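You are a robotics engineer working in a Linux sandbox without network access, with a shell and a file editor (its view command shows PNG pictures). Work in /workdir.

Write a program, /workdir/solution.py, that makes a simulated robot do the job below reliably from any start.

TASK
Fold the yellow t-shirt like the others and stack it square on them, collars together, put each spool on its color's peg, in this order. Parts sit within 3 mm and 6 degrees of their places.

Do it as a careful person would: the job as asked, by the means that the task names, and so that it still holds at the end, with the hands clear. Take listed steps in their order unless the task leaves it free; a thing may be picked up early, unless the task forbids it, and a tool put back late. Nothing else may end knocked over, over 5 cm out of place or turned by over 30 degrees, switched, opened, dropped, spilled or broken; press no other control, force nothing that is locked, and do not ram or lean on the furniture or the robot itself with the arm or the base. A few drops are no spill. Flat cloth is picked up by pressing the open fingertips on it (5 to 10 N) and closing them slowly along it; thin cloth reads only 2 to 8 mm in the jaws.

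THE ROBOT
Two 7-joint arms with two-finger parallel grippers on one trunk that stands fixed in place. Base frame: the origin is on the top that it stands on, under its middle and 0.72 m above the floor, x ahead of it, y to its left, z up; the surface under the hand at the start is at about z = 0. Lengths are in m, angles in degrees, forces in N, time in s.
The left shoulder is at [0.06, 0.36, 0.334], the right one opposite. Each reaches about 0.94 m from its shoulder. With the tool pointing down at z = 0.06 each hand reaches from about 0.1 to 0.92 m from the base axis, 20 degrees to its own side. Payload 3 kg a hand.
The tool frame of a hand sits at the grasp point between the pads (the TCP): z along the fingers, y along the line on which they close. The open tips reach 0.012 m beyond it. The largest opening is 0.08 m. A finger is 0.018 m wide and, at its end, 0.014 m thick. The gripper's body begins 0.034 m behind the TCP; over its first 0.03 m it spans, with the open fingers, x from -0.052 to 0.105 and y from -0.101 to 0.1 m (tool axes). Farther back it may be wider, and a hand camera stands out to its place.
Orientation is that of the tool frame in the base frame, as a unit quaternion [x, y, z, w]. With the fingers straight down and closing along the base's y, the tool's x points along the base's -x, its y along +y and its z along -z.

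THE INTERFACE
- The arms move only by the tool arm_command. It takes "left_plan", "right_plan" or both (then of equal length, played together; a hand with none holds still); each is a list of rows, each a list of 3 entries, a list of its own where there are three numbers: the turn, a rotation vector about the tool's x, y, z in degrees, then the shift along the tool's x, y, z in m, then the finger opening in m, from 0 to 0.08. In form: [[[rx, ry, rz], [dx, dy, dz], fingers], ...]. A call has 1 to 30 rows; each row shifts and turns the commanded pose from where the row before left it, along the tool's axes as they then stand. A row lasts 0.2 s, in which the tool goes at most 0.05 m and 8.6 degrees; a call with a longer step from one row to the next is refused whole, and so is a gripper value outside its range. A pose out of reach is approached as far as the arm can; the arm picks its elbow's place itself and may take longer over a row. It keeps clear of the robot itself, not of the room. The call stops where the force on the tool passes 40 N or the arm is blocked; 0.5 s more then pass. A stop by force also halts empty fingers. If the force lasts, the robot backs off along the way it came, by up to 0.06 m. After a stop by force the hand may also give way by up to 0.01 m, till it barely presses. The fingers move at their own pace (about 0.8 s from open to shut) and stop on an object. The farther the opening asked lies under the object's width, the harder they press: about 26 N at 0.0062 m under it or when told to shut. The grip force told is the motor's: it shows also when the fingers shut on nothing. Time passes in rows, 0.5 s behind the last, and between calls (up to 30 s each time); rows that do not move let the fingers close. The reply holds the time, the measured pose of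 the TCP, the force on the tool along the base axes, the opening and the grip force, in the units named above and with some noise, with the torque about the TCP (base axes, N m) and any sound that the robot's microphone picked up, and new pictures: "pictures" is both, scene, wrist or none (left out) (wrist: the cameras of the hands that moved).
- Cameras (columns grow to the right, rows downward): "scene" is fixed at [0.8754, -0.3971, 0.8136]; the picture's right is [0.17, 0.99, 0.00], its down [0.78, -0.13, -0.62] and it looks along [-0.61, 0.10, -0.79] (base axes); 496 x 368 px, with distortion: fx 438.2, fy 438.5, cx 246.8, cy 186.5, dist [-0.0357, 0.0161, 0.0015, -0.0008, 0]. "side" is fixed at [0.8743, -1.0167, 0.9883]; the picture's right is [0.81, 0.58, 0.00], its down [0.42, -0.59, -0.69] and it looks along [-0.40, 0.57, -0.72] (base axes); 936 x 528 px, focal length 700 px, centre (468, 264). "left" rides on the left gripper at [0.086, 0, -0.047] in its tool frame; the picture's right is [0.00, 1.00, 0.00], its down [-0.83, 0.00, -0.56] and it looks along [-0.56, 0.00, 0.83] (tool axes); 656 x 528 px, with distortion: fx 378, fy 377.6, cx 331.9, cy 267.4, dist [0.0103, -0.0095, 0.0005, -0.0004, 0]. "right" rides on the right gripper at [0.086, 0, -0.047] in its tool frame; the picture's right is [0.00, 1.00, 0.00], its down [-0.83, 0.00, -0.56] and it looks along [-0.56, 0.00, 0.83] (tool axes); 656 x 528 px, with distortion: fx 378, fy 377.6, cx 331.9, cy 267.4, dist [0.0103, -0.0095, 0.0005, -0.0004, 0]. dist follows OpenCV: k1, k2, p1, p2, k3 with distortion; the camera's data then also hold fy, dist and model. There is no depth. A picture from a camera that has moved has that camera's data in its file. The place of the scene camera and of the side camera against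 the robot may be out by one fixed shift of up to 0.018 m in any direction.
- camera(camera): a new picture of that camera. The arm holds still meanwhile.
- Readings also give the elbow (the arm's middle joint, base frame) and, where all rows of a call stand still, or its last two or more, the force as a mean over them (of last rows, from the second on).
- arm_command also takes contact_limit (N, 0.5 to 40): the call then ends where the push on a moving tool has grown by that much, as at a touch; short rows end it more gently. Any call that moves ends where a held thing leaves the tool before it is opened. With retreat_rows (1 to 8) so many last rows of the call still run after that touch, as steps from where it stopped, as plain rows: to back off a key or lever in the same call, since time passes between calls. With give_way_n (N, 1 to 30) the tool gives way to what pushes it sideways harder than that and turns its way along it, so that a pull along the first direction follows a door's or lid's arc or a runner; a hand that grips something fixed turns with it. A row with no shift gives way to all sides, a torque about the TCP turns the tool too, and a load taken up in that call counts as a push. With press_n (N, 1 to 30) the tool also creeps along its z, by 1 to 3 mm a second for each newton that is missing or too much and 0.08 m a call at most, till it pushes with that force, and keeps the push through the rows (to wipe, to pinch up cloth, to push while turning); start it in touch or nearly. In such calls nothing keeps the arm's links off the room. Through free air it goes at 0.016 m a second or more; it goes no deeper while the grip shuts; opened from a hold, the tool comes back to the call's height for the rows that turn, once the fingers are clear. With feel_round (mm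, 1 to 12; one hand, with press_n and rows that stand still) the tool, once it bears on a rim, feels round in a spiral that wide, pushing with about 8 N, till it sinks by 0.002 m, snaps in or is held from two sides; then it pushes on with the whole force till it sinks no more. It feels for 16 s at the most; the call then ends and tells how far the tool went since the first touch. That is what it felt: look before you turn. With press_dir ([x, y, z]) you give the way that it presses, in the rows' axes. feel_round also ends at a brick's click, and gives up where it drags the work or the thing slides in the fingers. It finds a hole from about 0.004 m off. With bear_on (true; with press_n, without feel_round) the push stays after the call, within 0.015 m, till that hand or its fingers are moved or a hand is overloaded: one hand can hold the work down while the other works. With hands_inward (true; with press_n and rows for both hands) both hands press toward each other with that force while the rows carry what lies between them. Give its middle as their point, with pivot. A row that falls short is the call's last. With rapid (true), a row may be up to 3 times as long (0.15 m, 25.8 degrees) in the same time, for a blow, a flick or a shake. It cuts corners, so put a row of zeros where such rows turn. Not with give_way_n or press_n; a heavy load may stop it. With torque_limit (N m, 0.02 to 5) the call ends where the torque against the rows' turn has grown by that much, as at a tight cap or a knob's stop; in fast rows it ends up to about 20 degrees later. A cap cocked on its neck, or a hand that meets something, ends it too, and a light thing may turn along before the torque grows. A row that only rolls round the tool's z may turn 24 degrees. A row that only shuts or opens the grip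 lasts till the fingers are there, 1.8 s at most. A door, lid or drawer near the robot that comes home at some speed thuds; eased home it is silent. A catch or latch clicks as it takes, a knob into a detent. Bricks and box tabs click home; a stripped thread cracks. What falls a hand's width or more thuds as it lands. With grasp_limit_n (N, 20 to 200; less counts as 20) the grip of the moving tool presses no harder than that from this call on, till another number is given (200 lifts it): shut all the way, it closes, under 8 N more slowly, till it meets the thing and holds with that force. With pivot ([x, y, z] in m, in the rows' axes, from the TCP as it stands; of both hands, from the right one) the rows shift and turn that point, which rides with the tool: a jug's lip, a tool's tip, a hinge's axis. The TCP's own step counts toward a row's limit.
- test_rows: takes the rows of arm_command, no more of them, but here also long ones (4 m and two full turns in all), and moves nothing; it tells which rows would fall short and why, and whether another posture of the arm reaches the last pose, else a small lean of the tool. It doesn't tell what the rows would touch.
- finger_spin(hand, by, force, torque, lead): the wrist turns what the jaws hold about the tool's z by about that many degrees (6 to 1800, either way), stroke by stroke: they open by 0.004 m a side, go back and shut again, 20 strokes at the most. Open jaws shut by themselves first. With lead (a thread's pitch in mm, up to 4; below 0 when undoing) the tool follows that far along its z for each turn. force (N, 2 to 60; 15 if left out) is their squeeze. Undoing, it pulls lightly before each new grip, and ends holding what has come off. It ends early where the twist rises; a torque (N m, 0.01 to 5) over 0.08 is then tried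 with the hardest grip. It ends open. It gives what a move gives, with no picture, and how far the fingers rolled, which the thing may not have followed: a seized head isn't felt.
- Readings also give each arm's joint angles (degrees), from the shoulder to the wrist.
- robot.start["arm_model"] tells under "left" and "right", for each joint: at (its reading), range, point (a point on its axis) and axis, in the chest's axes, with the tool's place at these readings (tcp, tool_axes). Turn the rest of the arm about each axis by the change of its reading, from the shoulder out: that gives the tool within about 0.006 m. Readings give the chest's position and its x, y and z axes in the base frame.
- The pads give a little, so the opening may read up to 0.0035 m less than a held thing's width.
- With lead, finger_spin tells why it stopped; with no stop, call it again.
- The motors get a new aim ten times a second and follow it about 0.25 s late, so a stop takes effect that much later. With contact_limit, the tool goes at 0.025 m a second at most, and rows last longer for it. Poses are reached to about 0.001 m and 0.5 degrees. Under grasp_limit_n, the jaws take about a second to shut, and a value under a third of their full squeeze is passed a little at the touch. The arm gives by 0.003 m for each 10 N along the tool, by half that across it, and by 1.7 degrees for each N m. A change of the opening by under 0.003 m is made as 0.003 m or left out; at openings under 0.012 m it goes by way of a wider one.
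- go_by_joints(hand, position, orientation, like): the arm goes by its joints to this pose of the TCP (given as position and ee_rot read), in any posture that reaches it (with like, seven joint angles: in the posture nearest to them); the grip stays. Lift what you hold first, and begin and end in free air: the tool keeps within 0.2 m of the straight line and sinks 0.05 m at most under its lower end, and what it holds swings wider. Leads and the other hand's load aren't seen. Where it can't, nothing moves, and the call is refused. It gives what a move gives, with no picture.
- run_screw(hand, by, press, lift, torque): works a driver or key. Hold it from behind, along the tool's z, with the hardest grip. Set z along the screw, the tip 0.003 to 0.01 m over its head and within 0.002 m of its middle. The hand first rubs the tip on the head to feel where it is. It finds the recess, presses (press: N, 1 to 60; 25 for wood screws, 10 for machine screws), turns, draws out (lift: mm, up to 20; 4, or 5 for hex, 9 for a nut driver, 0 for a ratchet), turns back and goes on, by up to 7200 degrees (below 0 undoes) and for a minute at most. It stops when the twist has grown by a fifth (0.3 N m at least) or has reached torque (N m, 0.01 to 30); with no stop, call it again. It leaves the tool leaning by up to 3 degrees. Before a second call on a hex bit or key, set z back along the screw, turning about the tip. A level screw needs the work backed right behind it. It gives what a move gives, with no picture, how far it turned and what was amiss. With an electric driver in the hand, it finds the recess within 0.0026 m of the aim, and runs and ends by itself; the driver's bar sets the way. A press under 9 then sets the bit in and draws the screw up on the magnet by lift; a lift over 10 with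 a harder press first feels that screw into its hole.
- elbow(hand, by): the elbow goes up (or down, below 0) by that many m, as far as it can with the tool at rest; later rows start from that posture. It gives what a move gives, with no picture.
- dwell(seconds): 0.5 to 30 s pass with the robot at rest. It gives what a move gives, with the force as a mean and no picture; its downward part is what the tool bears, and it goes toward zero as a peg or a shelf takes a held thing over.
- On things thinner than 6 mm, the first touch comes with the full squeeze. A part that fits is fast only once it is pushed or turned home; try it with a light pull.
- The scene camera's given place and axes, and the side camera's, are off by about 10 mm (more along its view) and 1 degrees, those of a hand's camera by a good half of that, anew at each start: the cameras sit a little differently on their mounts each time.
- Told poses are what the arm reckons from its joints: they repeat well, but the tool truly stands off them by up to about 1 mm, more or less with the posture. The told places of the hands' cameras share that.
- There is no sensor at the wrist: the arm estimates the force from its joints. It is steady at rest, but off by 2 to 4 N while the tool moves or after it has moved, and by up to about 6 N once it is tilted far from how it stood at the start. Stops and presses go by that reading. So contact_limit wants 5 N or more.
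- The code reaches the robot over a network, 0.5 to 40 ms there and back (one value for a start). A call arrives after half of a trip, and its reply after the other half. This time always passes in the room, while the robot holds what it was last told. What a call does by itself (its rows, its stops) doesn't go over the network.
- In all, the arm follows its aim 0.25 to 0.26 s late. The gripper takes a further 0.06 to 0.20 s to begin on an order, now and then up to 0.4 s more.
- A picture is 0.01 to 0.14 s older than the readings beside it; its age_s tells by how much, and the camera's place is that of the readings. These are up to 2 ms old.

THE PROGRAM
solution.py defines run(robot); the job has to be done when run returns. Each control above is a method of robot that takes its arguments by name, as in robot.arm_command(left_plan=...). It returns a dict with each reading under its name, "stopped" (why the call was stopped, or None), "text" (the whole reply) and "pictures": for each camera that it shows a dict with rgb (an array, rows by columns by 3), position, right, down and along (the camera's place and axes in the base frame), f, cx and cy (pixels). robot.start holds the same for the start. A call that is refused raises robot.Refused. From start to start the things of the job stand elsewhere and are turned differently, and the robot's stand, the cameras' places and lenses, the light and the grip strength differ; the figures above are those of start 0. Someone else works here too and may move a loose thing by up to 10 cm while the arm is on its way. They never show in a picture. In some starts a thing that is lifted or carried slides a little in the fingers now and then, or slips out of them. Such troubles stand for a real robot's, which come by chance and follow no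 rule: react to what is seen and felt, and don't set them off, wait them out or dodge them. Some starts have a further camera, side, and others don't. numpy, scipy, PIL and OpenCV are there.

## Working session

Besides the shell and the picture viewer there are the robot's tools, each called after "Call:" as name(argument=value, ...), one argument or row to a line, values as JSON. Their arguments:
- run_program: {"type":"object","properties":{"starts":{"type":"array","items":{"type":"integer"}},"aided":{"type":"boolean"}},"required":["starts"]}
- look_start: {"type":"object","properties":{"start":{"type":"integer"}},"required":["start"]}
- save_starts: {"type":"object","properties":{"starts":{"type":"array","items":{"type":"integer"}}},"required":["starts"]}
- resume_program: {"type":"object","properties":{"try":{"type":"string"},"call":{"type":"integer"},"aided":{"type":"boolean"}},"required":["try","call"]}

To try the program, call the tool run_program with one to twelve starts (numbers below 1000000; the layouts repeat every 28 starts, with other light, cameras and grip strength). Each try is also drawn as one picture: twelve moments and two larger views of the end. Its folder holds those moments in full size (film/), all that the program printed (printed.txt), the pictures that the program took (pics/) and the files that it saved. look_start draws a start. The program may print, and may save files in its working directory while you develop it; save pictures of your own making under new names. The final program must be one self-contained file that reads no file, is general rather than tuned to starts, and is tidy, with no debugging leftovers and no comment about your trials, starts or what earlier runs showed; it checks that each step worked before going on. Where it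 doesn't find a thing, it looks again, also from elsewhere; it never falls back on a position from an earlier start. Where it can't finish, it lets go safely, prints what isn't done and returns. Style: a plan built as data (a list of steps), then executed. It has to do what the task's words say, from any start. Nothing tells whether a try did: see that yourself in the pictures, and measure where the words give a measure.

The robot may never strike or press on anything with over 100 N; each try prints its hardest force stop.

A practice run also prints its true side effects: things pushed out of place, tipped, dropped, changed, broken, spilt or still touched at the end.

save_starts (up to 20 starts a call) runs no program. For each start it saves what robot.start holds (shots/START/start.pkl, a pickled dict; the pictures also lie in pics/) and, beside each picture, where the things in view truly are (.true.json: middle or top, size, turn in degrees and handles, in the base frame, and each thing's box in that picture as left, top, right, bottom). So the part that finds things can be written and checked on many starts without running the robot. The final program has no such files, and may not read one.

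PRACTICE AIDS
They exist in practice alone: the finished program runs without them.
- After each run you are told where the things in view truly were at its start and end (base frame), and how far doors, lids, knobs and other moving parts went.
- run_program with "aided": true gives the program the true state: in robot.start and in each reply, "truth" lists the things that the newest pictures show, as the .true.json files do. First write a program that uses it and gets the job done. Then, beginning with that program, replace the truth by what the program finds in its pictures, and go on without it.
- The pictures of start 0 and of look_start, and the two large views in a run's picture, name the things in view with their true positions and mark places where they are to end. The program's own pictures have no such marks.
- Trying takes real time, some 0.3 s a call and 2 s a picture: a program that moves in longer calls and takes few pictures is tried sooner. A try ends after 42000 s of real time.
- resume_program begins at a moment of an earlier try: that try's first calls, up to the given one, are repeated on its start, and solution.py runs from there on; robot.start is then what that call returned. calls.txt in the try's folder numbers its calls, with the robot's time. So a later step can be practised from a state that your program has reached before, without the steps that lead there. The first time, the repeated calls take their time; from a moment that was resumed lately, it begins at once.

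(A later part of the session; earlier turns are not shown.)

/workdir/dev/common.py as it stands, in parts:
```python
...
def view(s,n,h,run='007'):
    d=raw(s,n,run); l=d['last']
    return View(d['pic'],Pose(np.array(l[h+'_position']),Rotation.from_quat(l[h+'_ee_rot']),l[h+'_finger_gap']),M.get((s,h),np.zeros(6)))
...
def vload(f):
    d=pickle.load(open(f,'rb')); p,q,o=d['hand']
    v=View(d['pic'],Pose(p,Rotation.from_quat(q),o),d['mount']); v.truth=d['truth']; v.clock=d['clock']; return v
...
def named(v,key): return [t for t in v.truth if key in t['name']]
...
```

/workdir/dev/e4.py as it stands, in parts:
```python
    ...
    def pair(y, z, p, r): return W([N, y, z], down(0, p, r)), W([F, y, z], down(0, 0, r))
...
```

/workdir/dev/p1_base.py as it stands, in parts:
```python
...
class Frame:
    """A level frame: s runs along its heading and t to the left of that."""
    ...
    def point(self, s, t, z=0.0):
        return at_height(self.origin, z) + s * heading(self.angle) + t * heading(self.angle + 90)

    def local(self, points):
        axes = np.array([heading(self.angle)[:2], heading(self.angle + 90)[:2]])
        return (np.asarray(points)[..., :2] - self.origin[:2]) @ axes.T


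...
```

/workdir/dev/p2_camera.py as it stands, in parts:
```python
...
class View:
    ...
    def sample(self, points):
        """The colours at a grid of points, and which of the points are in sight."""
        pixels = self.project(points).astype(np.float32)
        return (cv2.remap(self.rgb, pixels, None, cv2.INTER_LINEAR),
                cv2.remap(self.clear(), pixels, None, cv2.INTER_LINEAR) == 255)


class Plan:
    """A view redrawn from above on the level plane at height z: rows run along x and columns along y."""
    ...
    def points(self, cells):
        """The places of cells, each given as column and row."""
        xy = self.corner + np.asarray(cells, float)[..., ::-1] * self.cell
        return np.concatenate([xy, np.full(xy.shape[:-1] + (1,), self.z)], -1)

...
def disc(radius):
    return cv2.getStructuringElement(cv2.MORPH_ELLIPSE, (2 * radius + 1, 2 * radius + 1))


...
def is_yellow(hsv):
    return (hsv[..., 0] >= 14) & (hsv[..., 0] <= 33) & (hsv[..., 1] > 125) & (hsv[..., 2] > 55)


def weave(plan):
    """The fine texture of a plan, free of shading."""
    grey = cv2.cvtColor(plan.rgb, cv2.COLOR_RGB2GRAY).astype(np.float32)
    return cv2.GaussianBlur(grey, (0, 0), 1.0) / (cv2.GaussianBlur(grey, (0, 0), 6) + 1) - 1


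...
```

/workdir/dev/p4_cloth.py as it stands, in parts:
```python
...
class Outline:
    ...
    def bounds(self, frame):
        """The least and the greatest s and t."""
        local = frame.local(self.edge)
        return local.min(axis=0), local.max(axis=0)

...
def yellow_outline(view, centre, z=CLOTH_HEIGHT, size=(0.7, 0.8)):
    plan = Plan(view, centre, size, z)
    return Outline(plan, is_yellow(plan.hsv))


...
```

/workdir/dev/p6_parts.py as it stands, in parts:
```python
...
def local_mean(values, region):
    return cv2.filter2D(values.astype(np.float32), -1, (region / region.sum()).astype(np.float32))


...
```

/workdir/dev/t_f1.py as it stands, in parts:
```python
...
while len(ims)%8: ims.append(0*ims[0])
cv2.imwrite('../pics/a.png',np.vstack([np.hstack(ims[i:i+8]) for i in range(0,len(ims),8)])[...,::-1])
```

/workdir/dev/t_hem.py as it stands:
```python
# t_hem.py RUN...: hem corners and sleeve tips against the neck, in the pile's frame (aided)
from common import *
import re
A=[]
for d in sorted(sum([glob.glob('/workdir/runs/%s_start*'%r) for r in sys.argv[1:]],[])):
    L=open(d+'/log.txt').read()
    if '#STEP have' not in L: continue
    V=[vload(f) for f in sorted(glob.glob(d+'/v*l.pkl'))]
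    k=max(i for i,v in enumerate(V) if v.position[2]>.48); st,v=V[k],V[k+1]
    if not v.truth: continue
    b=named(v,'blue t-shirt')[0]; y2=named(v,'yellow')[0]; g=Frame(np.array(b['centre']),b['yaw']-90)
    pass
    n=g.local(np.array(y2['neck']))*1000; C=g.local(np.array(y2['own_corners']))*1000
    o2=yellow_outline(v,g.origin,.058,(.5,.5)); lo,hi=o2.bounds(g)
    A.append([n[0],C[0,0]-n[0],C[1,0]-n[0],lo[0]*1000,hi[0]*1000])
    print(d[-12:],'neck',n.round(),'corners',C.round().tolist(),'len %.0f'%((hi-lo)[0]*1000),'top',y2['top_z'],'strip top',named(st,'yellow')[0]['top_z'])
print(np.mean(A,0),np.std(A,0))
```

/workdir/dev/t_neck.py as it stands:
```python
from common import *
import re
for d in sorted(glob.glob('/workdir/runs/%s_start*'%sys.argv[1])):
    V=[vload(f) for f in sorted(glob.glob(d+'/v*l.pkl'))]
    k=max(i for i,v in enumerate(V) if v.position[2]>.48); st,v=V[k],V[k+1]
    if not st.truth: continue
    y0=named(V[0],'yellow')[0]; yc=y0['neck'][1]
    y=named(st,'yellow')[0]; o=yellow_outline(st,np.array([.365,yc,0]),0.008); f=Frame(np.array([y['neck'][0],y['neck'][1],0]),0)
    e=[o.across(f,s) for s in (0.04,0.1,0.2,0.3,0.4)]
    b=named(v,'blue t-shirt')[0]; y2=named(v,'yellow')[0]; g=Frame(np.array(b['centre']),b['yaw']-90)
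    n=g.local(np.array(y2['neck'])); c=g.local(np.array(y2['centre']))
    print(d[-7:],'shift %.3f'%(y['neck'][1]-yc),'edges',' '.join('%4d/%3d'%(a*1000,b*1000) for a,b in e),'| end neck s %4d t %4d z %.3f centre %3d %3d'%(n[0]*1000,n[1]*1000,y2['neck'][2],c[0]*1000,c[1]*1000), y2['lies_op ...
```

```bash
cd /workdir/dev
cat > t_nu.py <<'EOF'
# t_nu.py RUN: packet before / after the nudge
from common import *
ims=[]
for d in sorted(glob.glob('/workdir/runs/%s_start*'%sys.argv[1])):
    V=[vload(f) for f in sorted(glob.glob(d+'/v*l.pkl'))]
    b=named(V[-1],'blue t-shirt')[0]; f=Frame(np.array(b['centre']),b['yaw']-90); pair=[]; txt=[]
    for v in V[-2:]:
        ss,tt=np.mgrid[-140:140:1,-125:125:1]*.001
        im=v.sample(f.point(ss[...,None],tt[...,None],0.058))[0].copy()
        P=lambda s_,t_:(int((t_+.125)/.001),int((s_+.14)/.001))
        cv2.rectangle(im,P(-.1145,-.0945),P(.1145,.0945),(255,0,0),1); cv2.putText(im,d[-3:],(5,20),0,.7,(255,255,255),2)
        o=yellow_outline(v,f.origin,.058,(.5,.5)); lo,hi=o.bounds(f); pair.append(im)
        txt.append('s %3.0f %3.0f t %3.0f %3.0f top %.3f'%(lo[0]*1000+114.5,hi[0]*1000-114.5,lo[1]*1000+94.5,hi[1]*1000-94.5,named(v,'yellow')[0]['top_z']))
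    ims.append(np.hstack(pair)); print(d[-3:],*txt,sep=' | ')
while len(ims)%3: ims.append(0*ims[0])
cv2.imwrite('../pics/a.png',np.vstack([np.hstack(ims[i:i+3]) for i in range(0,len(ims),3)])[...,::-1])
EOF
python t_nu.py 036; grep -h KEYS ../runs/036_start172/log.txt; python t_neck.py 036
```

```text
169 | s -11 -13 t   6  -6 top 0.084 | s -11 -15 t   1 -18 top 0.080
171 | s  -8  -9 t   0   3 top 0.075 | s  -9 -10 t  -1   0 top 0.076
172 | s   1   2 t -13  -5 top 0.074 | s  -1  -2 t -10   4 top 0.078
174 | s   5  -2 t   1  12 top 0.083 | s   6  -3 t   0  11 top 0.084
177 | s   2  -7 t  -4   8 top 0.076 | s   3  -8 t  -7   1 top 0.082
180 | s  -1  -4 t  -1   5 top 0.076 | s  -0  -5 t  -3   1 top 0.077
185 | s  -8  -7 t -22  -5 top 0.079 | s  -8 -10 t -16   4 top 0.079
188 | s  -2 -12 t  -5   5 top 0.079 | s  -2 -13 t -11   3 top 0.079
189 | s  -1  -5 t  -1  -2 top 0.077 | s  -1  -8 t   4   2 top 0.080
192 | s  -6  -5 t  -5  -5 top 0.076 | s  -8  -9 t  -6  -2 top 0.077
200 | s   6  -1 t  -9   1 top 0.085 | s   7  -3 t  -8   6 top 0.087
228 | s  -1  -2 t  -9  -5 top 0.086 | s  -2  -2 t  -2   1 top 0.090
#KEYS ['left_mean force', 'right_mean force']Traceback (most recent call last):
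  File "/workdir/dev/t_neck.py", line 9, in <module>
    e=[o.across(f,s) for s in (0.04,0.1,0.2,0.3,0.4)]
       ~~~~~~~~^^^^^
  File "<string>", line 45, in across
common.NotSeen: a garment is shorter than expected
```

View /workdir/pics/a.png

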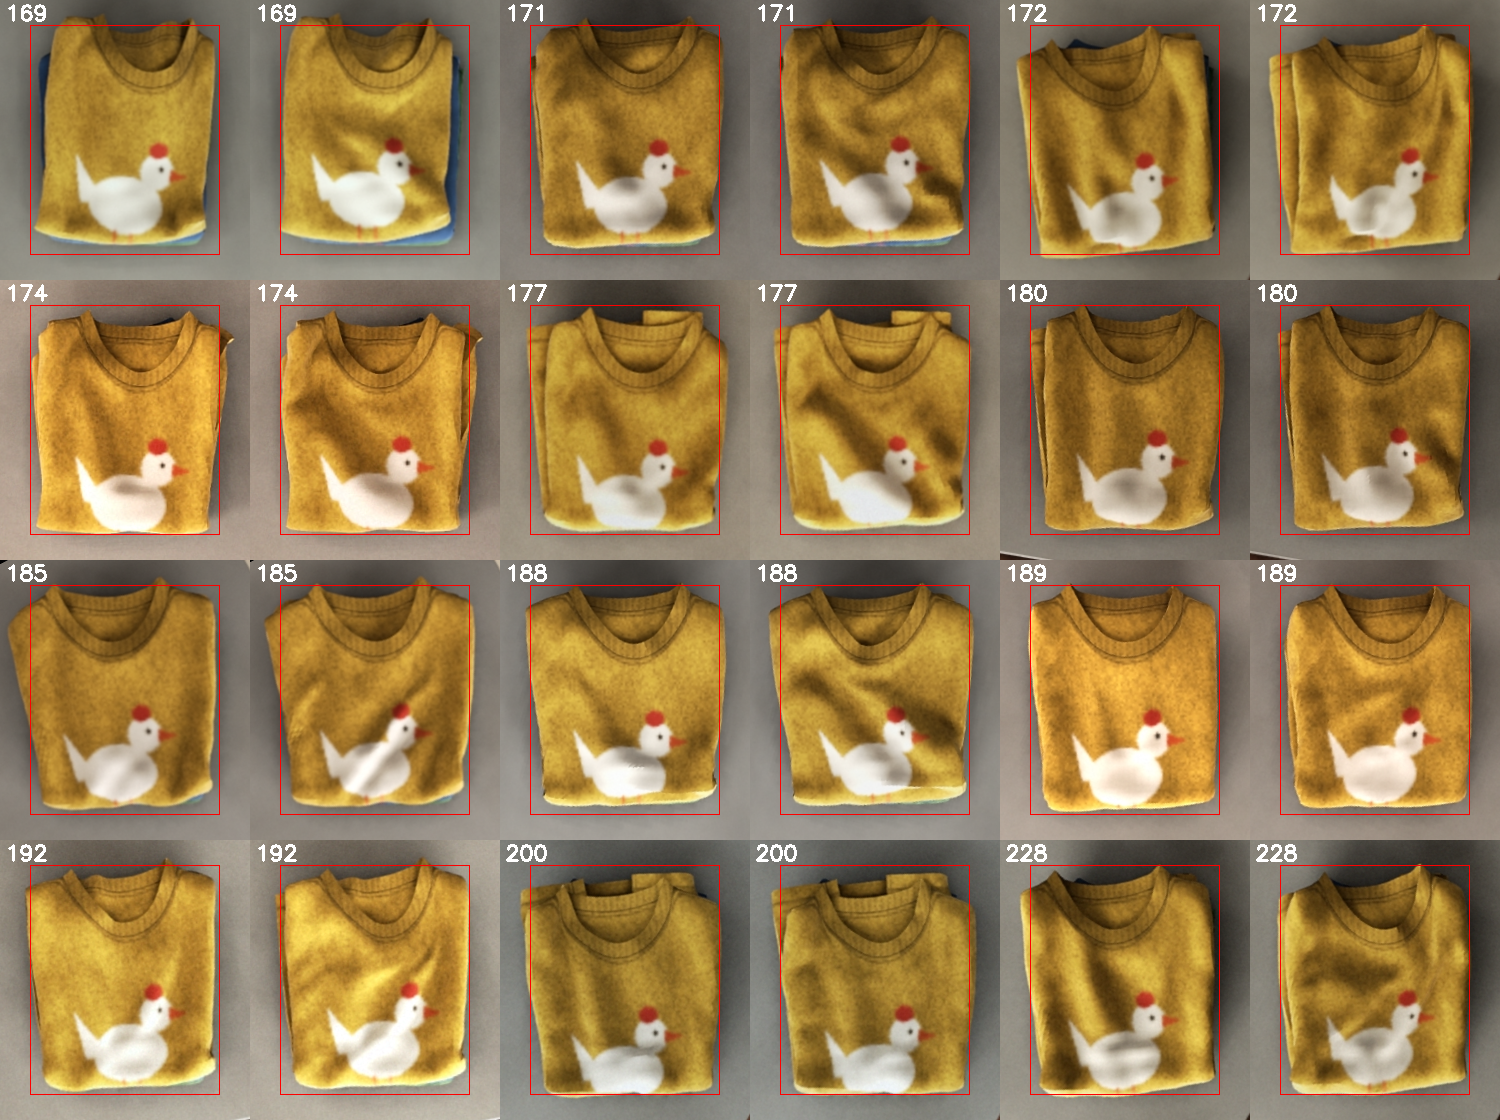

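```bash
cd /workdir/dev; cat common.py | head -15; cat > t_col.py <<'EOF'
# t_col.py: collar finder on saved packets
from common import *
def find_collar(view, frame, z):
    s, t = np.mgrid[-125:-15, -100:101][..., None] * 0.001
    rgb = view.sample(frame.point(s, t, z))[0]
    grey = cv2.cvtColor(rgb, cv2.COLOR_RGB2GRAY).astype(np.float32)
    cloth = cv2.erode(is_yellow(cv2.cvtColor(rgb, cv2.COLOR_RGB2HSV)).astype(np.uint8), disc(4))
    seams = np.clip(1 - cv2.GaussianBlur(grey, (0, 0), 1.5) / (cv2.GaussianBlur(grey, (0, 0), 5) + 1), -0.1, 0.1) * cloth
    return seams
def by_symmetry(seams):
    sm = cv2.GaussianBlur(np.abs(seams), (0, 0), 3)
    def sc(m): 
        a = sm[:, m-55:m+56]; return np.corrcoef(a.ravel(), a[:, ::-1].ravel())[0, 1]
    m = max(range(55, 146), key=sc); return m - 100, sc(m)
def by_template(seams):
    best = (-9,)
    s, t = np.mgrid[-5:66, -58:59].astype(float)
    for depth in (46, 52, 58):
        for half in (46, 50, 54):
            r = np.hypot(s / depth, t / half)
            k = (np.exp(-((r - 1) * 50 / 2.0) ** 2) * (s > 12)).astype(np.float32); k /= k.sum()
            sc = cv2.matchTemplate(seams, k, cv2.TM_CCORR); _, b, _, (j, i) = cv2.minMaxLoc(sc)
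            best = max(best, (b, j + 58 - 100, i + 5 - 125, depth, half))
    return best
E=[]; ims=[]
for d in sorted(sum([glob.glob('/workdir/runs/%s_start*'%r) for r in sys.argv[1:]],[])):
    if '#STEP have' not in open(d+'/log.txt').read(): continue
    V=[vload(f) for f in sorted(glob.glob(d+'/v*l.pkl'))]
    k=max(i for i,v in enumerate(V) if v.position[2]>.48)
    for v in V[k+1:k+4:2] if '036' in d else V[k+1:k+2]:
        b=named(v,'blue t-shirt')[0]; f=Frame(np.array(b['centre']),b['yaw']-90); n=f.local(np.array(named(v,'yellow')[0]['neck']))*1000
        S=find_collar(v,f,0.056); m,c=by_symmetry(S); T=by_template(S)
        E.append([m-n[1],T[1]-n[1],T[2]-n[0]]); print(d[-12:],n.round(),'sym %d %.2f'%(m,c),'tpl %.3f %d %d %d %d'%T)
        ims.append(np.clip(128-S*1200,0,255).astype(np.uint8))
E=np.array(E); print(E.mean(0),E.std(0),np.abs(E).max(0))
while len(ims)%8: ims.append(0*ims[0])
cv2.imwrite('../pics/a.png',np.vstack([np.hstack(ims[i:i+8]) for i in range(0,len(ims),8)]))
EOF
python t_col.py 033 035 036
```

```text
import pickle,glob,time,sys,os
for f in sorted(glob.glob('/workdir/dev/p[0-9]_*.py')): exec(open(f).read())
from vis0 import sheet
M=pickle.load(open('/workdir/dev/mounts.pkl','rb'))
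S7=[0,2,3,4,9,11,13,18,22,25]
def raw(s,n,run='007'): return pickle.load(open(f'/workdir/runs/{run}_start{s}/{n}.pkl','rb'))
def view(s,n,h,run='007'):
    d=raw(s,n,run); l=d['last']
    return View(d['pic'],Pose(np.array(l[h+'_position']),Rotation.from_quat(l[h+'_ee_rot']),l[h+'_finger_gap']),M.get((s,h),np.zeros(6)))
def tr(s,n,key,run='007'): return [t for t in raw(s,n,run)['truth'] if key in t['name']]
def vload(f):
    d=pickle.load(open(f,'rb')); p,q,o=d['hand']
    v=View(d['pic'],Pose(p,Rotation.from_quat(q),o),d['mount']); v.truth=d['truth']; v.clock=d['clock']; return v
def vs(run,s): return [vload(f) for f in sorted(glob.glob(f'/workdir/runs/{run}_start{s}/v*.pkl'))]
def named(v,key): return [t for t in v.truth if key in t['name']]
033_start113 [-93.   6.] sym 11 0.87 tpl 0.082 11 -84 52 50
033_start114 [-91.  -4.] sym -6 0.73 tpl 0.077 0 -83 58 54
033_start115 [-98. -27.] sym -45 0.62 tpl 0.061 -23 -81 46 50
033_start116 [-84. -16.] sym -43 0.81 tpl 0.068 -13 -82 58 54
033_start120 [-95.  11.] sym 15 0.81 tpl 0.081 17 -83 46 50
033_start121 [-106.   31.] sym 34 0.68 tpl 0.082 34 -87 46 50
033_start122 [-103.  -15.] sym -11 0.66 tpl 0.077 -8 -87 46 50
033_start123 [-105.   -8.] sym -32 0.58 tpl 0.084 -5 -91 46 50
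033_start125 [-90.   5.] sym 11 0.73 tpl 0.069 12 -83 58 54
033_start130 [-93.   7.] sym 14 0.83 tpl 0.072 13 -81 52 50
033_start131 [-104.   -2.] sym 3 0.87 tpl 0.084 3 -88 46 46
033_start137 [-93. -10.] sym -7 0.79 tpl 0.076 -6 -81 52 50
035_start140 [-104.    6.] sym -2 0.78 tpl 0.077 8 -85 46 46
035_start144 [-74. -23.] sym 28 0.80 tpl 0.051 -31 -83 58 54
035_start145 [-99.  -6.] sym 6 0.73 tpl 0.077 6 -82 52 46
035_start146 [-107.  -28.] sym -31 0.66 tpl 0.075 -22 -95 46 50
035_start147 [-110.    2.] sym 5 0.74 tpl 0.078 5 -101 46 50
035_start149 [-86. -14.] sym -28 0.63 tpl 0.076 -9 -82 58 54
035_start152 [-90. -23.] sym -24 0.65 tpl 0.071 -17 -86 58 54
035_start154 [-89. -12.] sym -6 0.80 tpl 0.068 -4 -81 58 50
035_start155 [-92.  -0.] sym -15 0.71 tpl 0.081 3 -81 46 50
035_start157 [-96.  18.] sym 26 0.69 tpl 0.070 25 -81 46 50
035_start162 [-85. -15.] sym -15 0.73 tpl 0.065 -6 -81 58 50
035_start166 [-84. -18.] sym -13 0.73 tpl 0.048 -13 -99 58 46
036_start169 [-108.   20.] sym 20 0.63 tpl 0.073 25 -98 46 46
036_start169 [-106.    7.] sym 9 0.66 tpl 0.081 9 -99 46 50
036_start171 [-112.   11.] sym 36 0.53 tpl 0.069 15 -97 46 46
036_start171 [-111.    4.] sym 1 0.54 tpl 0.073 6 -96 46 46
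036_start172 [-93. -23.] sym -13 0.62 tpl 0.077 -13 -81 46 46
036_start172 [-97.  -0.] sym -18 0.66 tpl 0.074 10 -86 46 50
036_start174 [-95.  10.] sym 9 0.76 tpl 0.076 16 -86 52 50
036_start174 [-95.   3.] sym 5 0.80 tpl 0.075 5 -85 52 50
036_start177 [-95.  15.] sym 17 0.63 tpl 0.085 18 -111 58 46
036_start177 [-93.   4.] sym 2 0.70 tpl 0.082 4 -113 58 46
036_start180 [-101.    9.] sym 9 0.77 tpl 0.089 11 -88 46 50
036_start180 [-99.   3.] sym 2 0.71 tpl 0.085 3 -88 46 50
036_start185 [-106.  -17.] sym -15 0.80 tpl 0.091 -15 -91 46 50
036_start185 [-105.   -6.] sym -3 0.74 tpl 0.079 -2 -91 46 50
036_start188 [-102.    2.] sym 8 0.70 tpl 0.079 8 -88 46 46
036_start188 [-101.   -6.] sym -8 0.66 tpl 0.085 -3 -87 46 46
036_start189 [-101.   -4.] sym -1 0.82 tpl 0.082 1 -89 46 50
036_start189 [-102.    8.] sym 12 0.81 tpl 0.083 14 -88 46 50
036_start192 [-104.  -10.] sym 1 0.64 tpl 0.074 0 -91 46 46
036_start192 [-104.   -5.] sym 10 0.47 tpl 0.072 8 -95 52 46
036_start200 [-84. -11.] sym -21 0.66 tpl 0.072 -10 -100 58 46
036_start200 [-82.  -4.] sym 41 0.63 tpl 0.062 2 -82 58 54
036_start228 [-97. -19.] sym 30 0.60 tpl 0.083 -12 -82 46 46
036_start228 [-97.  -7.] sym -27 0.59 tpl 0.068 6 -82 46 46
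[2.77259228 4.96009228 8.74227134] [15.30437677  3.57085343  9.18869057] [51.44876162 13.31336092 19.53378612]
```

View /workdir/pics/a.png

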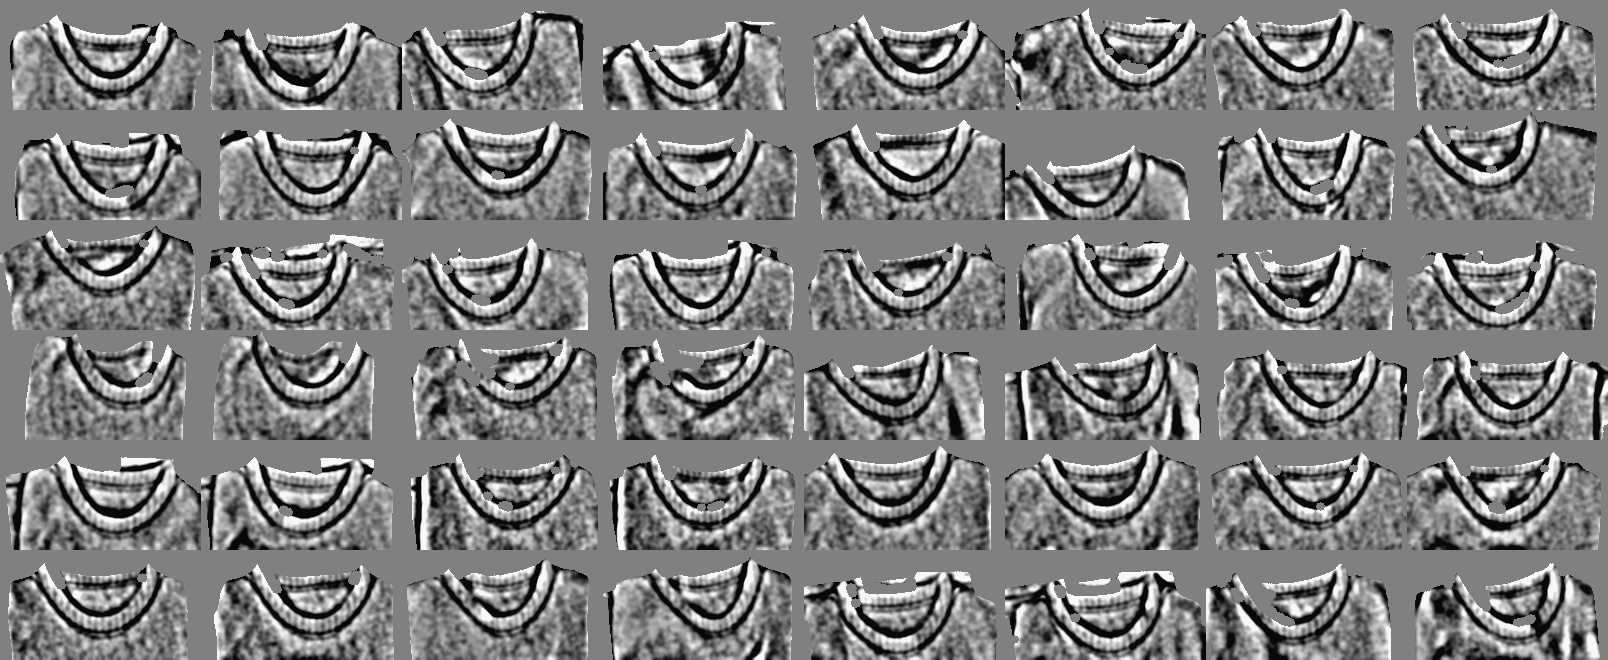

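```bash
cd /workdir/dev; cat > t_col2.py <<'EOF'
from common import *
def find_collar(plan, frame, depth, half, inner):
    grid = np.moveaxis(np.mgrid[-70:71, -70:71], 0, -1) * plan.cell
    s, t = np.moveaxis(Frame(np.zeros(2), frame.angle).local(grid), -1, 0)
    off_band = np.where(s > 0.015, np.abs(np.hypot(s / depth, t / half) - 1), 1)
    texture = np.clip(weave(plan), -0.1, 0.1) * is_yellow(plan.hsv)
    score = local_mean(texture, off_band < 0.07) - local_mean(texture, np.abs(off_band - inner) < 0.04)
    _, best, _, cell = cv2.minMaxLoc(score)
    return frame.local(plan.points(cell)), best
D=[]
for d in sorted(sum([glob.glob('/workdir/runs/%s_start*'%r) for r in ('028','033','035','036')],[])):
    if '#STEP have' not in open(d+'/log.txt').read(): continue
    V=[vload(f) for f in sorted(glob.glob(d+'/v*l.pkl'))]
    k=max(i for i,v in enumerate(V) if v.position[2]>.48)
    for v in V[k+1:k+4:2] if '036' in d else V[k+1:k+2]:
        b=named(v,'blue t-shirt')[0]; f=Frame(np.array(b['centre']),b['yaw']-90); n=f.local(np.array(named(v,'yellow')[0]['neck']))
        D.append((d[-12:],Plan(v,f.origin,(.4,.4),.056),f,n))
for depth,half,inner in itertools.product((.05,.056,.062),(.042,.046),(.15,.18)):
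    R=[find_collar(p,f,depth,half,inner) for _,p,f,n in D]; E=np.array([r[0]-x[3] for r,x in zip(R,D)])*1000; S=np.array([r[1] for r in R])
    print(depth,half,inner,E.mean(0).round(1),E.std(0).round(1),np.abs(E-E.mean(0)).max(0).round(),'score',S.min().round(3),S.mean().round(3))
# no collar in view: the hem end of the strips
out=[]
for _,p,f,n in D[:12]:
    g=Frame(f.origin,f.angle+180); out.append(find_collar(p,g,.056,.046,.15)[1])
print(np.round(out,3))
EOF
python t_col2.py
```

```text
0.05 0.042 0.15 [2.  4.6] [3.9 3.5] [14. 10.] score 0.066 0.101
0.05 0.042 0.18 [2.1 4.8] [3.9 3.3] [14.  9.] score 0.076 0.12
0.05 0.046 0.15 [1.3 5.3] [3.5 3.5] [14. 17.] score 0.061 0.107
0.05 0.046 0.18 [1.2 5.1] [3.6 3.5] [15. 18.] score 0.07 0.126
0.056 0.042 0.15 [-3.7  4.8] [4.9 3.4] [23.  9.] score 0.069 0.097
0.056 0.042 0.18 [-3.3  4.7] [5.2 3.7] [23. 10.] score 0.078 0.106
0.056 0.046 0.15 [-4.3  4.9] [3.4 2.9] [14.  8.] score 0.073 0.115
0.056 0.046 0.18 [-4.5  4.9] [3.5 2.7] [15.  7.] score 0.073 0.124
0.062 0.042 0.15 [-11.    5.2] [7.2 4.5] [22. 11.] score 0.057 0.086
0.062 0.042 0.18 [-11.2   4.6] [8.6 5.2] [24. 17.] score 0.059 0.091
0.062 0.046 0.15 [-9.6  4.8] [3.8 3. ] [15.  9.] score 0.072 0.111
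0.062 0.046 0.18 [-9.6  4.6] [3.9 2.8] [16.  9.] score 0.065 0.113
[0.052 0.042 0.039 0.038 0.04  0.049 0.043 0.041 0.043 0.052 0.038 0.042]
```

```bash
cd /workdir/dev; python t_hem.py 036 | cut -c1-150; sed -n '/#STEP lay/,/#STEP have/p' ../runs/036_start169/log.txt | grep -E "^t=|^#" | cut -c1-260; grep -n -B4 -A1 "passed its limit" ../runs/036_start228/log.txt | grep -E "t=" | cut -c1-300; sed -n '/#STEP nudge/,$p' ../runs/036_start172/log.txt | cut -c1-200;  sed -n '/#STEP nudge/,$p' ../runs/036_start189/log.txt | cut -c1-200
```

```text
036_start169 neck [-108.   20.] corners [[-99.0, -25.0], [-105.0, 40.0], [-42.0, -65.0], [-30.0, 47.0]] len 226 top 0.084 strip top 0.038
036_start171 neck [-112.   11.] corners [[-92.0, -38.0], [-111.0, 29.0], [-38.0, -48.0], [-43.0, 44.0]] len 228 top 0.075 strip top 0.032
036_start172 neck [-93. -23.] corners [[-93.0, -71.0], [-107.0, 16.0], [-38.0, -18.0], [-17.0, 41.0]] len 229 top 0.074 strip top 0.025
036_start174 neck [-95.  10.] corners [[-103.0, -57.0], [-98.0, 83.0], [-17.0, -71.0], [-29.0, 45.0]] len 222 top 0.083 strip top 0.026
036_start177 neck [-95.  15.] corners [[-100.0, -43.0], [-110.0, 19.0], [-25.0, -48.0], [-19.0, 59.0]] len 220 top 0.076 strip top 0.026
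036_start180 neck [-101.    9.] corners [[-93.0, -38.0], [-106.0, 37.0], [-48.0, -11.0], [-18.0, 51.0]] len 226 top 0.076 strip top 0.024
036_start185 neck [-106.  -17.] corners [[-104.0, -49.0], [-111.0, 34.0], [-44.0, -36.0], [-50.0, 20.0]] len 230 top 0.079 strip top 0.022
036_start188 neck [-102.    2.] corners [[-94.0, -51.0], [-107.0, 29.0], [-44.0, -38.0], [-43.0, 31.0]] len 219 top 0.079 strip top 0.03
036_start189 neck [-101.   -4.] corners [[-101.0, -44.0], [-92.0, 2.0], [-39.0, -45.0], [-38.0, 41.0]] len 226 top 0.077 strip top 0.025
036_start192 neck [-104.  -10.] corners [[-89.0, -43.0], [-115.0, 31.0], [-34.0, -46.0], [-39.0, 40.0]] len 231 top 0.076 strip top 0.026
036_start200 neck [-84. -11.] corners [[-100.0, -50.0], [-105.0, 11.0], [-32.0, -41.0], [-26.0, 35.0]] len 220 top 0.085 strip top 0.029
036_start228 neck [-97. -19.] corners [[-91.0, -63.0], [-108.0, 23.0], [-25.0, -56.0], [-28.0, 38.0]] len 228 top 0.086 strip top 0.022
[ -99.91739677    3.20225295   -6.40712424 -116.57208319  108.9540162 ] [7.2738246  9.51589283 8.36362849 5.10309346 3.93474185]
#STEP lay the shirt folded on the pile
t=136.3 v21 {} None | r [ 0.4696 -0.5     0.3   ] F=[-0.3  0.3 -1.1] gap=0.0800 g=0 q=-46,-7,29,128,-3,77,-17
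t=138.8 v21 {} None | l [ 0.4215 -0.0567  0.4503] F=[1.1 0.6 0.6] gap=0.0800 g=0 q=23,11,22,87,13,101,45
t=143.9 v22 {} None | l [0.3773 0.2079 0.1809] F=[-0.6 -1.5  0.5] gap=0.0800 g=0 q=36,-20,-19,167,54,32,-119 r [ 0.3843 -0.2047  0.1804] F=[0.4 2.9 1.5] gap=0.0800 g=0 q=-4,-17,22,163,66,44,-128
t=146.0 v22 {} None | l [0.3807 0.0524 0.0934] F=[-0.7 -0.8 -0.4] gap=0.0800 g=0 q=53,11,-9,147,98,26,-138 r [ 0.3831 -0.0486  0.0938] F=[0.1 2.  1.4] gap=0.0800 g=0 q=10,14,34,146,93,18,-139
#CAN True
t=147.1 v22 {} None | l [0.3817 0.0514 0.0249] F=[-0.4 -2.2  1.9] gap=0.0800 g=0 q=55,24,-12,142,111,30,-152 r [ 0.3821 -0.0476  0.0238] F=[0.4 3.1 3.1] gap=0.0800 g=0 q=10,29,31,138,108,13,-162
t=148.6 v22 {'press_n': 7.0} None | l [0.3815 0.0479 0.0198] F=[0.5 0.2 4.5] gap=0.0800 g=0 q=55,25,-11,141,112,30,-152 r [ 0.3829 -0.0443  0.02  ] F=[-0.3  0.7  5.4] gap=0.0800 g=0 q=11,30,31,138,108,13,-162
t=150.2 v22 {'press_n': 7.0} None | l [0.3819 0.047  0.0193] F=[-0.1  0.8  7.5] gap=0.0800 g=0 q=55,26,-11,141,112,30,-152 r [ 0.3825 -0.0438  0.0198] F=[0.3 1.  8.9] gap=0.0800 g=0 q=11,30,31,138,108,13,-161
t=153.1 v22 {'press_n': 7.0} None | l [0.3821 0.0459 0.019 ] F=[-1.2 -0.7 10. ] gap=0.0103 g=10 q=54,26,-11,140,113,30,-153 r [ 0.3824 -0.0426  0.0199] F=[ 0.1  2.  10.2] gap=0.0114 g=2 q=11,30,31,138,109,13,-162
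t=153.9 v22 {} stopped in row 1 (left hand): the held thing left the tool; the commanded pose is now the  | l [0.3825 0.046  0.0199] F=[-0.3 -0.6  3.7] gap=0.0124 g=3 q=54,25,-11,141,113,30,-153 r [ 0.3823 -0.0425  0.0206] F=[0.6 2.2 5.5] gap=0.0112 g=2 q=11,3
t=155.3 v22 {'contact_limit': 10} None | l [0.3824 0.0461 0.0197] F=[-0.5 -0.8  4.2] gap=0.0086 g=19 q=55,25,-11,141,113,30,-153 r [ 0.3824 -0.0425  0.0204] F=[0.7 2.3 5.7] gap=0.0070 g=28 q=11,30,31,138,109,13,-162
t=156.9 v22 {} None | l [0.3824 0.0461 0.0196] F=[-0.1 -0.9  4.3] gap=0.0394 g=0 q=54,26,-11,141,113,30,-153 r [ 0.3828 -0.0424  0.0203] F=[1.5 2.5 5.4] gap=0.0399 g=0 q=11,30,31,138,109,13,-162
t=158.6 v22 {} None | l [0.3827 0.0465 0.1998] F=[-1.4 -1.4 -0.5] gap=0.0396 g=0 q=53,-8,-10,153,70,24,-109 r [ 0.3818 -0.0432  0.1992] F=[2.1 1.4 1.6] gap=0.0400 g=0 q=6,-8,36,152,73,31,-111
t=163.5 v22 {} None | r [ 0.4697 -0.4995  0.2996] F=[-1.2  1.2 -0.3] gap=0.0800 g=0 q=-40,-7,23,128,-3,77,-16
t=167.4 v22 {} None | l [0.4504 0.3798 0.3201] F=[ 0.9 -0.4 -0.4] gap=0.0796 g=0 q=-5,-14,2,133,-0,81,-3
t=168.1 v22 {} None | r [ 0.4708 -0.5002  0.2996] F=[-1.6  1.6 -0.6] gap=0.0800 g=0 q=-40,-7,23,128,-3,77,-16
t=171.6 v22 {} None | l [ 0.4186 -0.0542  0.4509] F=[-0.4  0.2  0.5] gap=0.0796 g=0 q=18,11,28,88,13,100,46
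t=176.7 v23 {} None | l [0.3793 0.2086 0.1793] F=[-0.9 -2.   1.5] gap=0.0796 g=0 q=30,-18,-13,166,57,34,-121 r [ 0.3815 -0.206   0.1805] F=[1.4 1.5 0.5] gap=0.0800 g=0 q=1,-17,17,164,64,42,-126
t=178.3 v23 {} None | l [0.3794 0.0516 0.0936] F=[-1.4 -1.3  0.8] gap=0.0796 g=0 q=46,11,-2,147,98,24,-139 r [ 0.3812 -0.047   0.0934] F=[1.1 2.4 1.2] gap=0.0800 g=0 q=15,13,29,146,93,19,-138
#CAN True
t=180.0 v23 {} None | l [0.3813 0.0513 0.0242] F=[-1.1 -0.8  2. ] gap=0.0796 g=0 q=45,24,-2,141,111,26,-154 r [ 0.383  -0.0464  0.0249] F=[0.9 2.6 2. ] gap=0.0800 g=0 q=17,27,25,139,108,16,-159
t=181.5 v23 {'press_n': 7.0} None | l [0.3813 0.0483 0.0205] F=[-1.3  0.   3.3] gap=0.0796 g=0 q=45,25,-2,140,111,26,-154 r [ 0.3826 -0.0436  0.0204] F=[0.9 0.5 7.5] gap=0.0800 g=0 q=17,28,25,138,108,16,-159
t=183.0 v23 {'press_n': 7.0} None | l [0.3812 0.0473 0.0195] F=[-0.2  0.4  6.8] gap=0.0796 g=0 q=45,25,-2,140,112,26,-154 r [ 0.3823 -0.0432  0.0203] F=[ 1.8 -0.5  8.3] gap=0.0800 g=0 q=17,28,25,138,108,16,-159
t=186.2 v23 {'press_n': 7.0} stopped in row 5 (right hand): the held thing left the tool; the commanded pose is now the | l [0.3815 0.0462 0.0199] F=[ 0.1 -1.8  4.3] gap=0.0124 g=4 q=45,25,-2,140,112,27,-154 r [ 0.3824 -0.0424  0.0213] F=[1.4 1.6 5.2] gap=0.01
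t=187.7 v23 {} None | l [0.3816 0.0463 0.0227] F=[-0.3 -1.7 -0.3] gap=0.0085 g=33 q=45,24,-2,140,111,26,-154 r [ 0.3823 -0.0423  0.0237] F=[0.5 1.3 2.1] gap=0.0072 g=22 q=17,28,25,138,109,16,-160
t=188.6 v23 {} None | l [0.3812 0.0465 0.0519] F=[-1.4 -2.8 -0.4] gap=0.0084 g=33 q=45,19,-2,143,106,25,-148 r [ 0.3816 -0.0429  0.053 ] F=[0.4 3.3 0.2] gap=0.0072 g=22 q=16,22,27,142,103,17,-151
t=191.5 v23 {} None | l [0.285  0.047  0.2485] F=[-0.6 -1.5 -0.8] gap=0.0083 g=32 q=42,-24,2,160,57,46,-82 r [ 0.2854 -0.0454  0.2493] F=[ 0.8  2.4 -0.2] gap=0.0072 g=22 q=15,-25,27,158,64,56,-88
#CAN True
t=195.0 v23 {} None | l [0.3317 0.3845 0.2479] F=[-1.2 -2.9  0.6] gap=0.0083 g=33 q=9,-27,-31,157,14,76,-108 r [0.3289 0.2907 0.2489] F=[2.  3.3 0.9] gap=0.0072 g=22 q=35,27,33,107,34,30,-48
t=198.3 v23 {} None | l [0.494  0.3792 0.0763] F=[-0.9 -0.7  2.5] gap=0.0083 g=33 q=17,20,-28,139,60,51,-152 r [0.4903 0.2858 0.0757] F=[-0.3  1.9  1.7] gap=0.0072 g=22 q=38,54,21,89,20,14,-60
t=205.8 v23 {} None | l [0.5581 0.3774 0.1568] F=[-0.2 -1.5 -0.5] gap=0.0303 g=0 q=19,15,-30,130,50,58,-138 r [0.5563 0.2837 0.1556] F=[2.3 3.5 1.5] gap=0.0302 g=0 q=36,51,19,80,17,26,-57
t=208.0 v23 {} None | l [0.5175 0.4929 0.232 ] F=[-0.2 -2.4 -0.5] gap=0.0303 g=0 q=20,-5,-37,140,-4,44,-58 r [0.5098 0.1729 0.2325] F=[ 0.2  1.1 -1. ] gap=0.0302 g=0 q=55,32,-7,88,4,60,2
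#PILE Pile(frame=Frame(origin=array([0.45334861, 0.33442831, 0.        ]), angle=np.float64(-1.5)), length=np.float64(0.21819199961702668), width=np.float64(0.18006426994786331), height=np.float64(0.036000000000000004))
#STEP have the shirt square on the pile
27-t=65.2 v13 {} None | l [ 0.4208 -0.0548  0.451 ] F=[ 1.4  0.  -0.3] gap=0.0799 g=0 q=27,10,17,87,14,101,45
28-t=70.4 v14 {} None | l [0.2737 0.1738 0.0448] F=[1.  1.8 0.5] gap=0.0419 g=0 q=30,6,13,171,21,8,23 r [0.5627 0.1043 0.044 ] F=[-1.7  0.6  1. ] gap=0.0419 g=0 q=42,47,1,93,-2,40,44
29-t=71.1 v14 {} None | l [0.2762 0.1737 0.0194] F=[ 1.4  0.9 -0.8] gap=0.0419 g=0 q=38,15,7,172,17,-7,29 r [0.5664 0.1039 0.0192] F=[-1.   0.8  0.3] gap=0.0419 g=0 q=41,50,1,92,-2,38,43
30-t=72.7 v14 {'press_n': 7.0} None | l [0.2769 0.1745 0.0147] F=[-1.   1.7  6.3] gap=0.0419 g=0 q=37,17,8,171,16,-9,29 r [0.566  0.1039 0.0145] F=[-1.1  0.6  7. ] gap=0.0422 g=1 q=42,50,1,92,-2,38,43
31:t=74.0 v14 {'press_n': 7.0} stopped in row 5 (left hand): the force on the tool passed its limit at 48 N (the readings | l [0.2769 0.1656 0.0147] F=[1.1 2.  1.3] gap=0.0119 g=0 q=39,17,7,170,17,-8,29 r [0.5666 0.0954 0.0151] F=[0.5 0.5 2. ] gap=0.0106 g=0 q=41,49,1,94,-2,37,43
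55-t=80.2 v14 {} None | l [0.2768 0.1659 0.0172] F=[ 2.3  1.4 -1.3] gap=0.0040 g=8 q=39,16,7,170,17,-7,29 r [0.5664 0.0954 0.0176] F=[ 0.2  1.4 -1. ] gap=0.0043 g=12 q=41,49,1,94,-2,37,43
#STEP nudge
t=180.6 v23 {} None | l [0.4654 0.3493 0.3717] F=[-2.4  0.3 -0.6] gap=0.0802 g=0 q=5,-10,-3,121,0,94,2
t=183.7 v24 {} None | l [0.388  0.3248 0.092 ] F=[-0.7  1.2 -0.4] gap=0.0600 g=0 q=4,4,-2,154,19,44,17
t=184.7 v24 {} None | l [0.3882 0.3235 0.0674] F=[-0.8  1.1  1.2] gap=0.0600 g=0 q=4,9,-2,153,22,41,14
t=186.8 v24 {} None | l [0.3732 0.3469 0.0664] F=[ 0.4 -0.1  3.2] gap=0.0600 g=0 q=2,8,-4,156,20,40,12
t=188.1 v24 {} None | l [0.3726 0.3476 0.1259] F=[0.5 0.4 0.1] gap=0.0600 g=0 q=2,-4,-4,157,15,50,17
t=189.8 v24 {} None | l [0.4654 0.3489 0.3714] F=[-0.5  1.9 -0.4] gap=0.0802 g=0 q=4,-10,-3,122,0,94,1
#STEP nudge
t=177.9 v23 {} None | l [0.3941 0.2427 0.3706] F=[-0.8  0.5  0.9] gap=0.0797 g=0 q=33,-21,-16,132,3,92,19
t=181.1 v24 {} None | l [0.3086 0.2306 0.0925] F=[ 0.9 -0.1  2. ] gap=0.0598 g=0 q=36,-3,-15,165,26,40,22
t=182.0 v24 {} None | l [0.3081 0.2303 0.0681] F=[0.  1.5 6.8] gap=0.0598 g=0 q=37,3,-14,164,33,36,16
t=183.7 v24 {'press_n': 4} None | l [0.3089 0.2305 0.069 ] F=[-0.1  1.4  3.8] gap=0.0598 g=0 q=37,3,-14,164,33,36,16
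t=185.2 v24 {'press_n': 4} None | l [0.3028 0.2441 0.0681] F=[ 4.7 -0.8  3.5] gap=0.0598 g=0 q=36,2,-15,165,32,36,15
t=187.1 v24 {} None | l [0.3023 0.2432 0.1281] F=[ 1.5  0.4 -0.1] gap=0.0598 g=0 q=32,-13,-16,167,18,46,26
t=188.8 v24 {} None | l [0.3946 0.2436 0.371 ] F=[ 0.7 -0.7 -1.6] gap=0.0799 g=0 q=32,-21,-15,132,3,92,19
```

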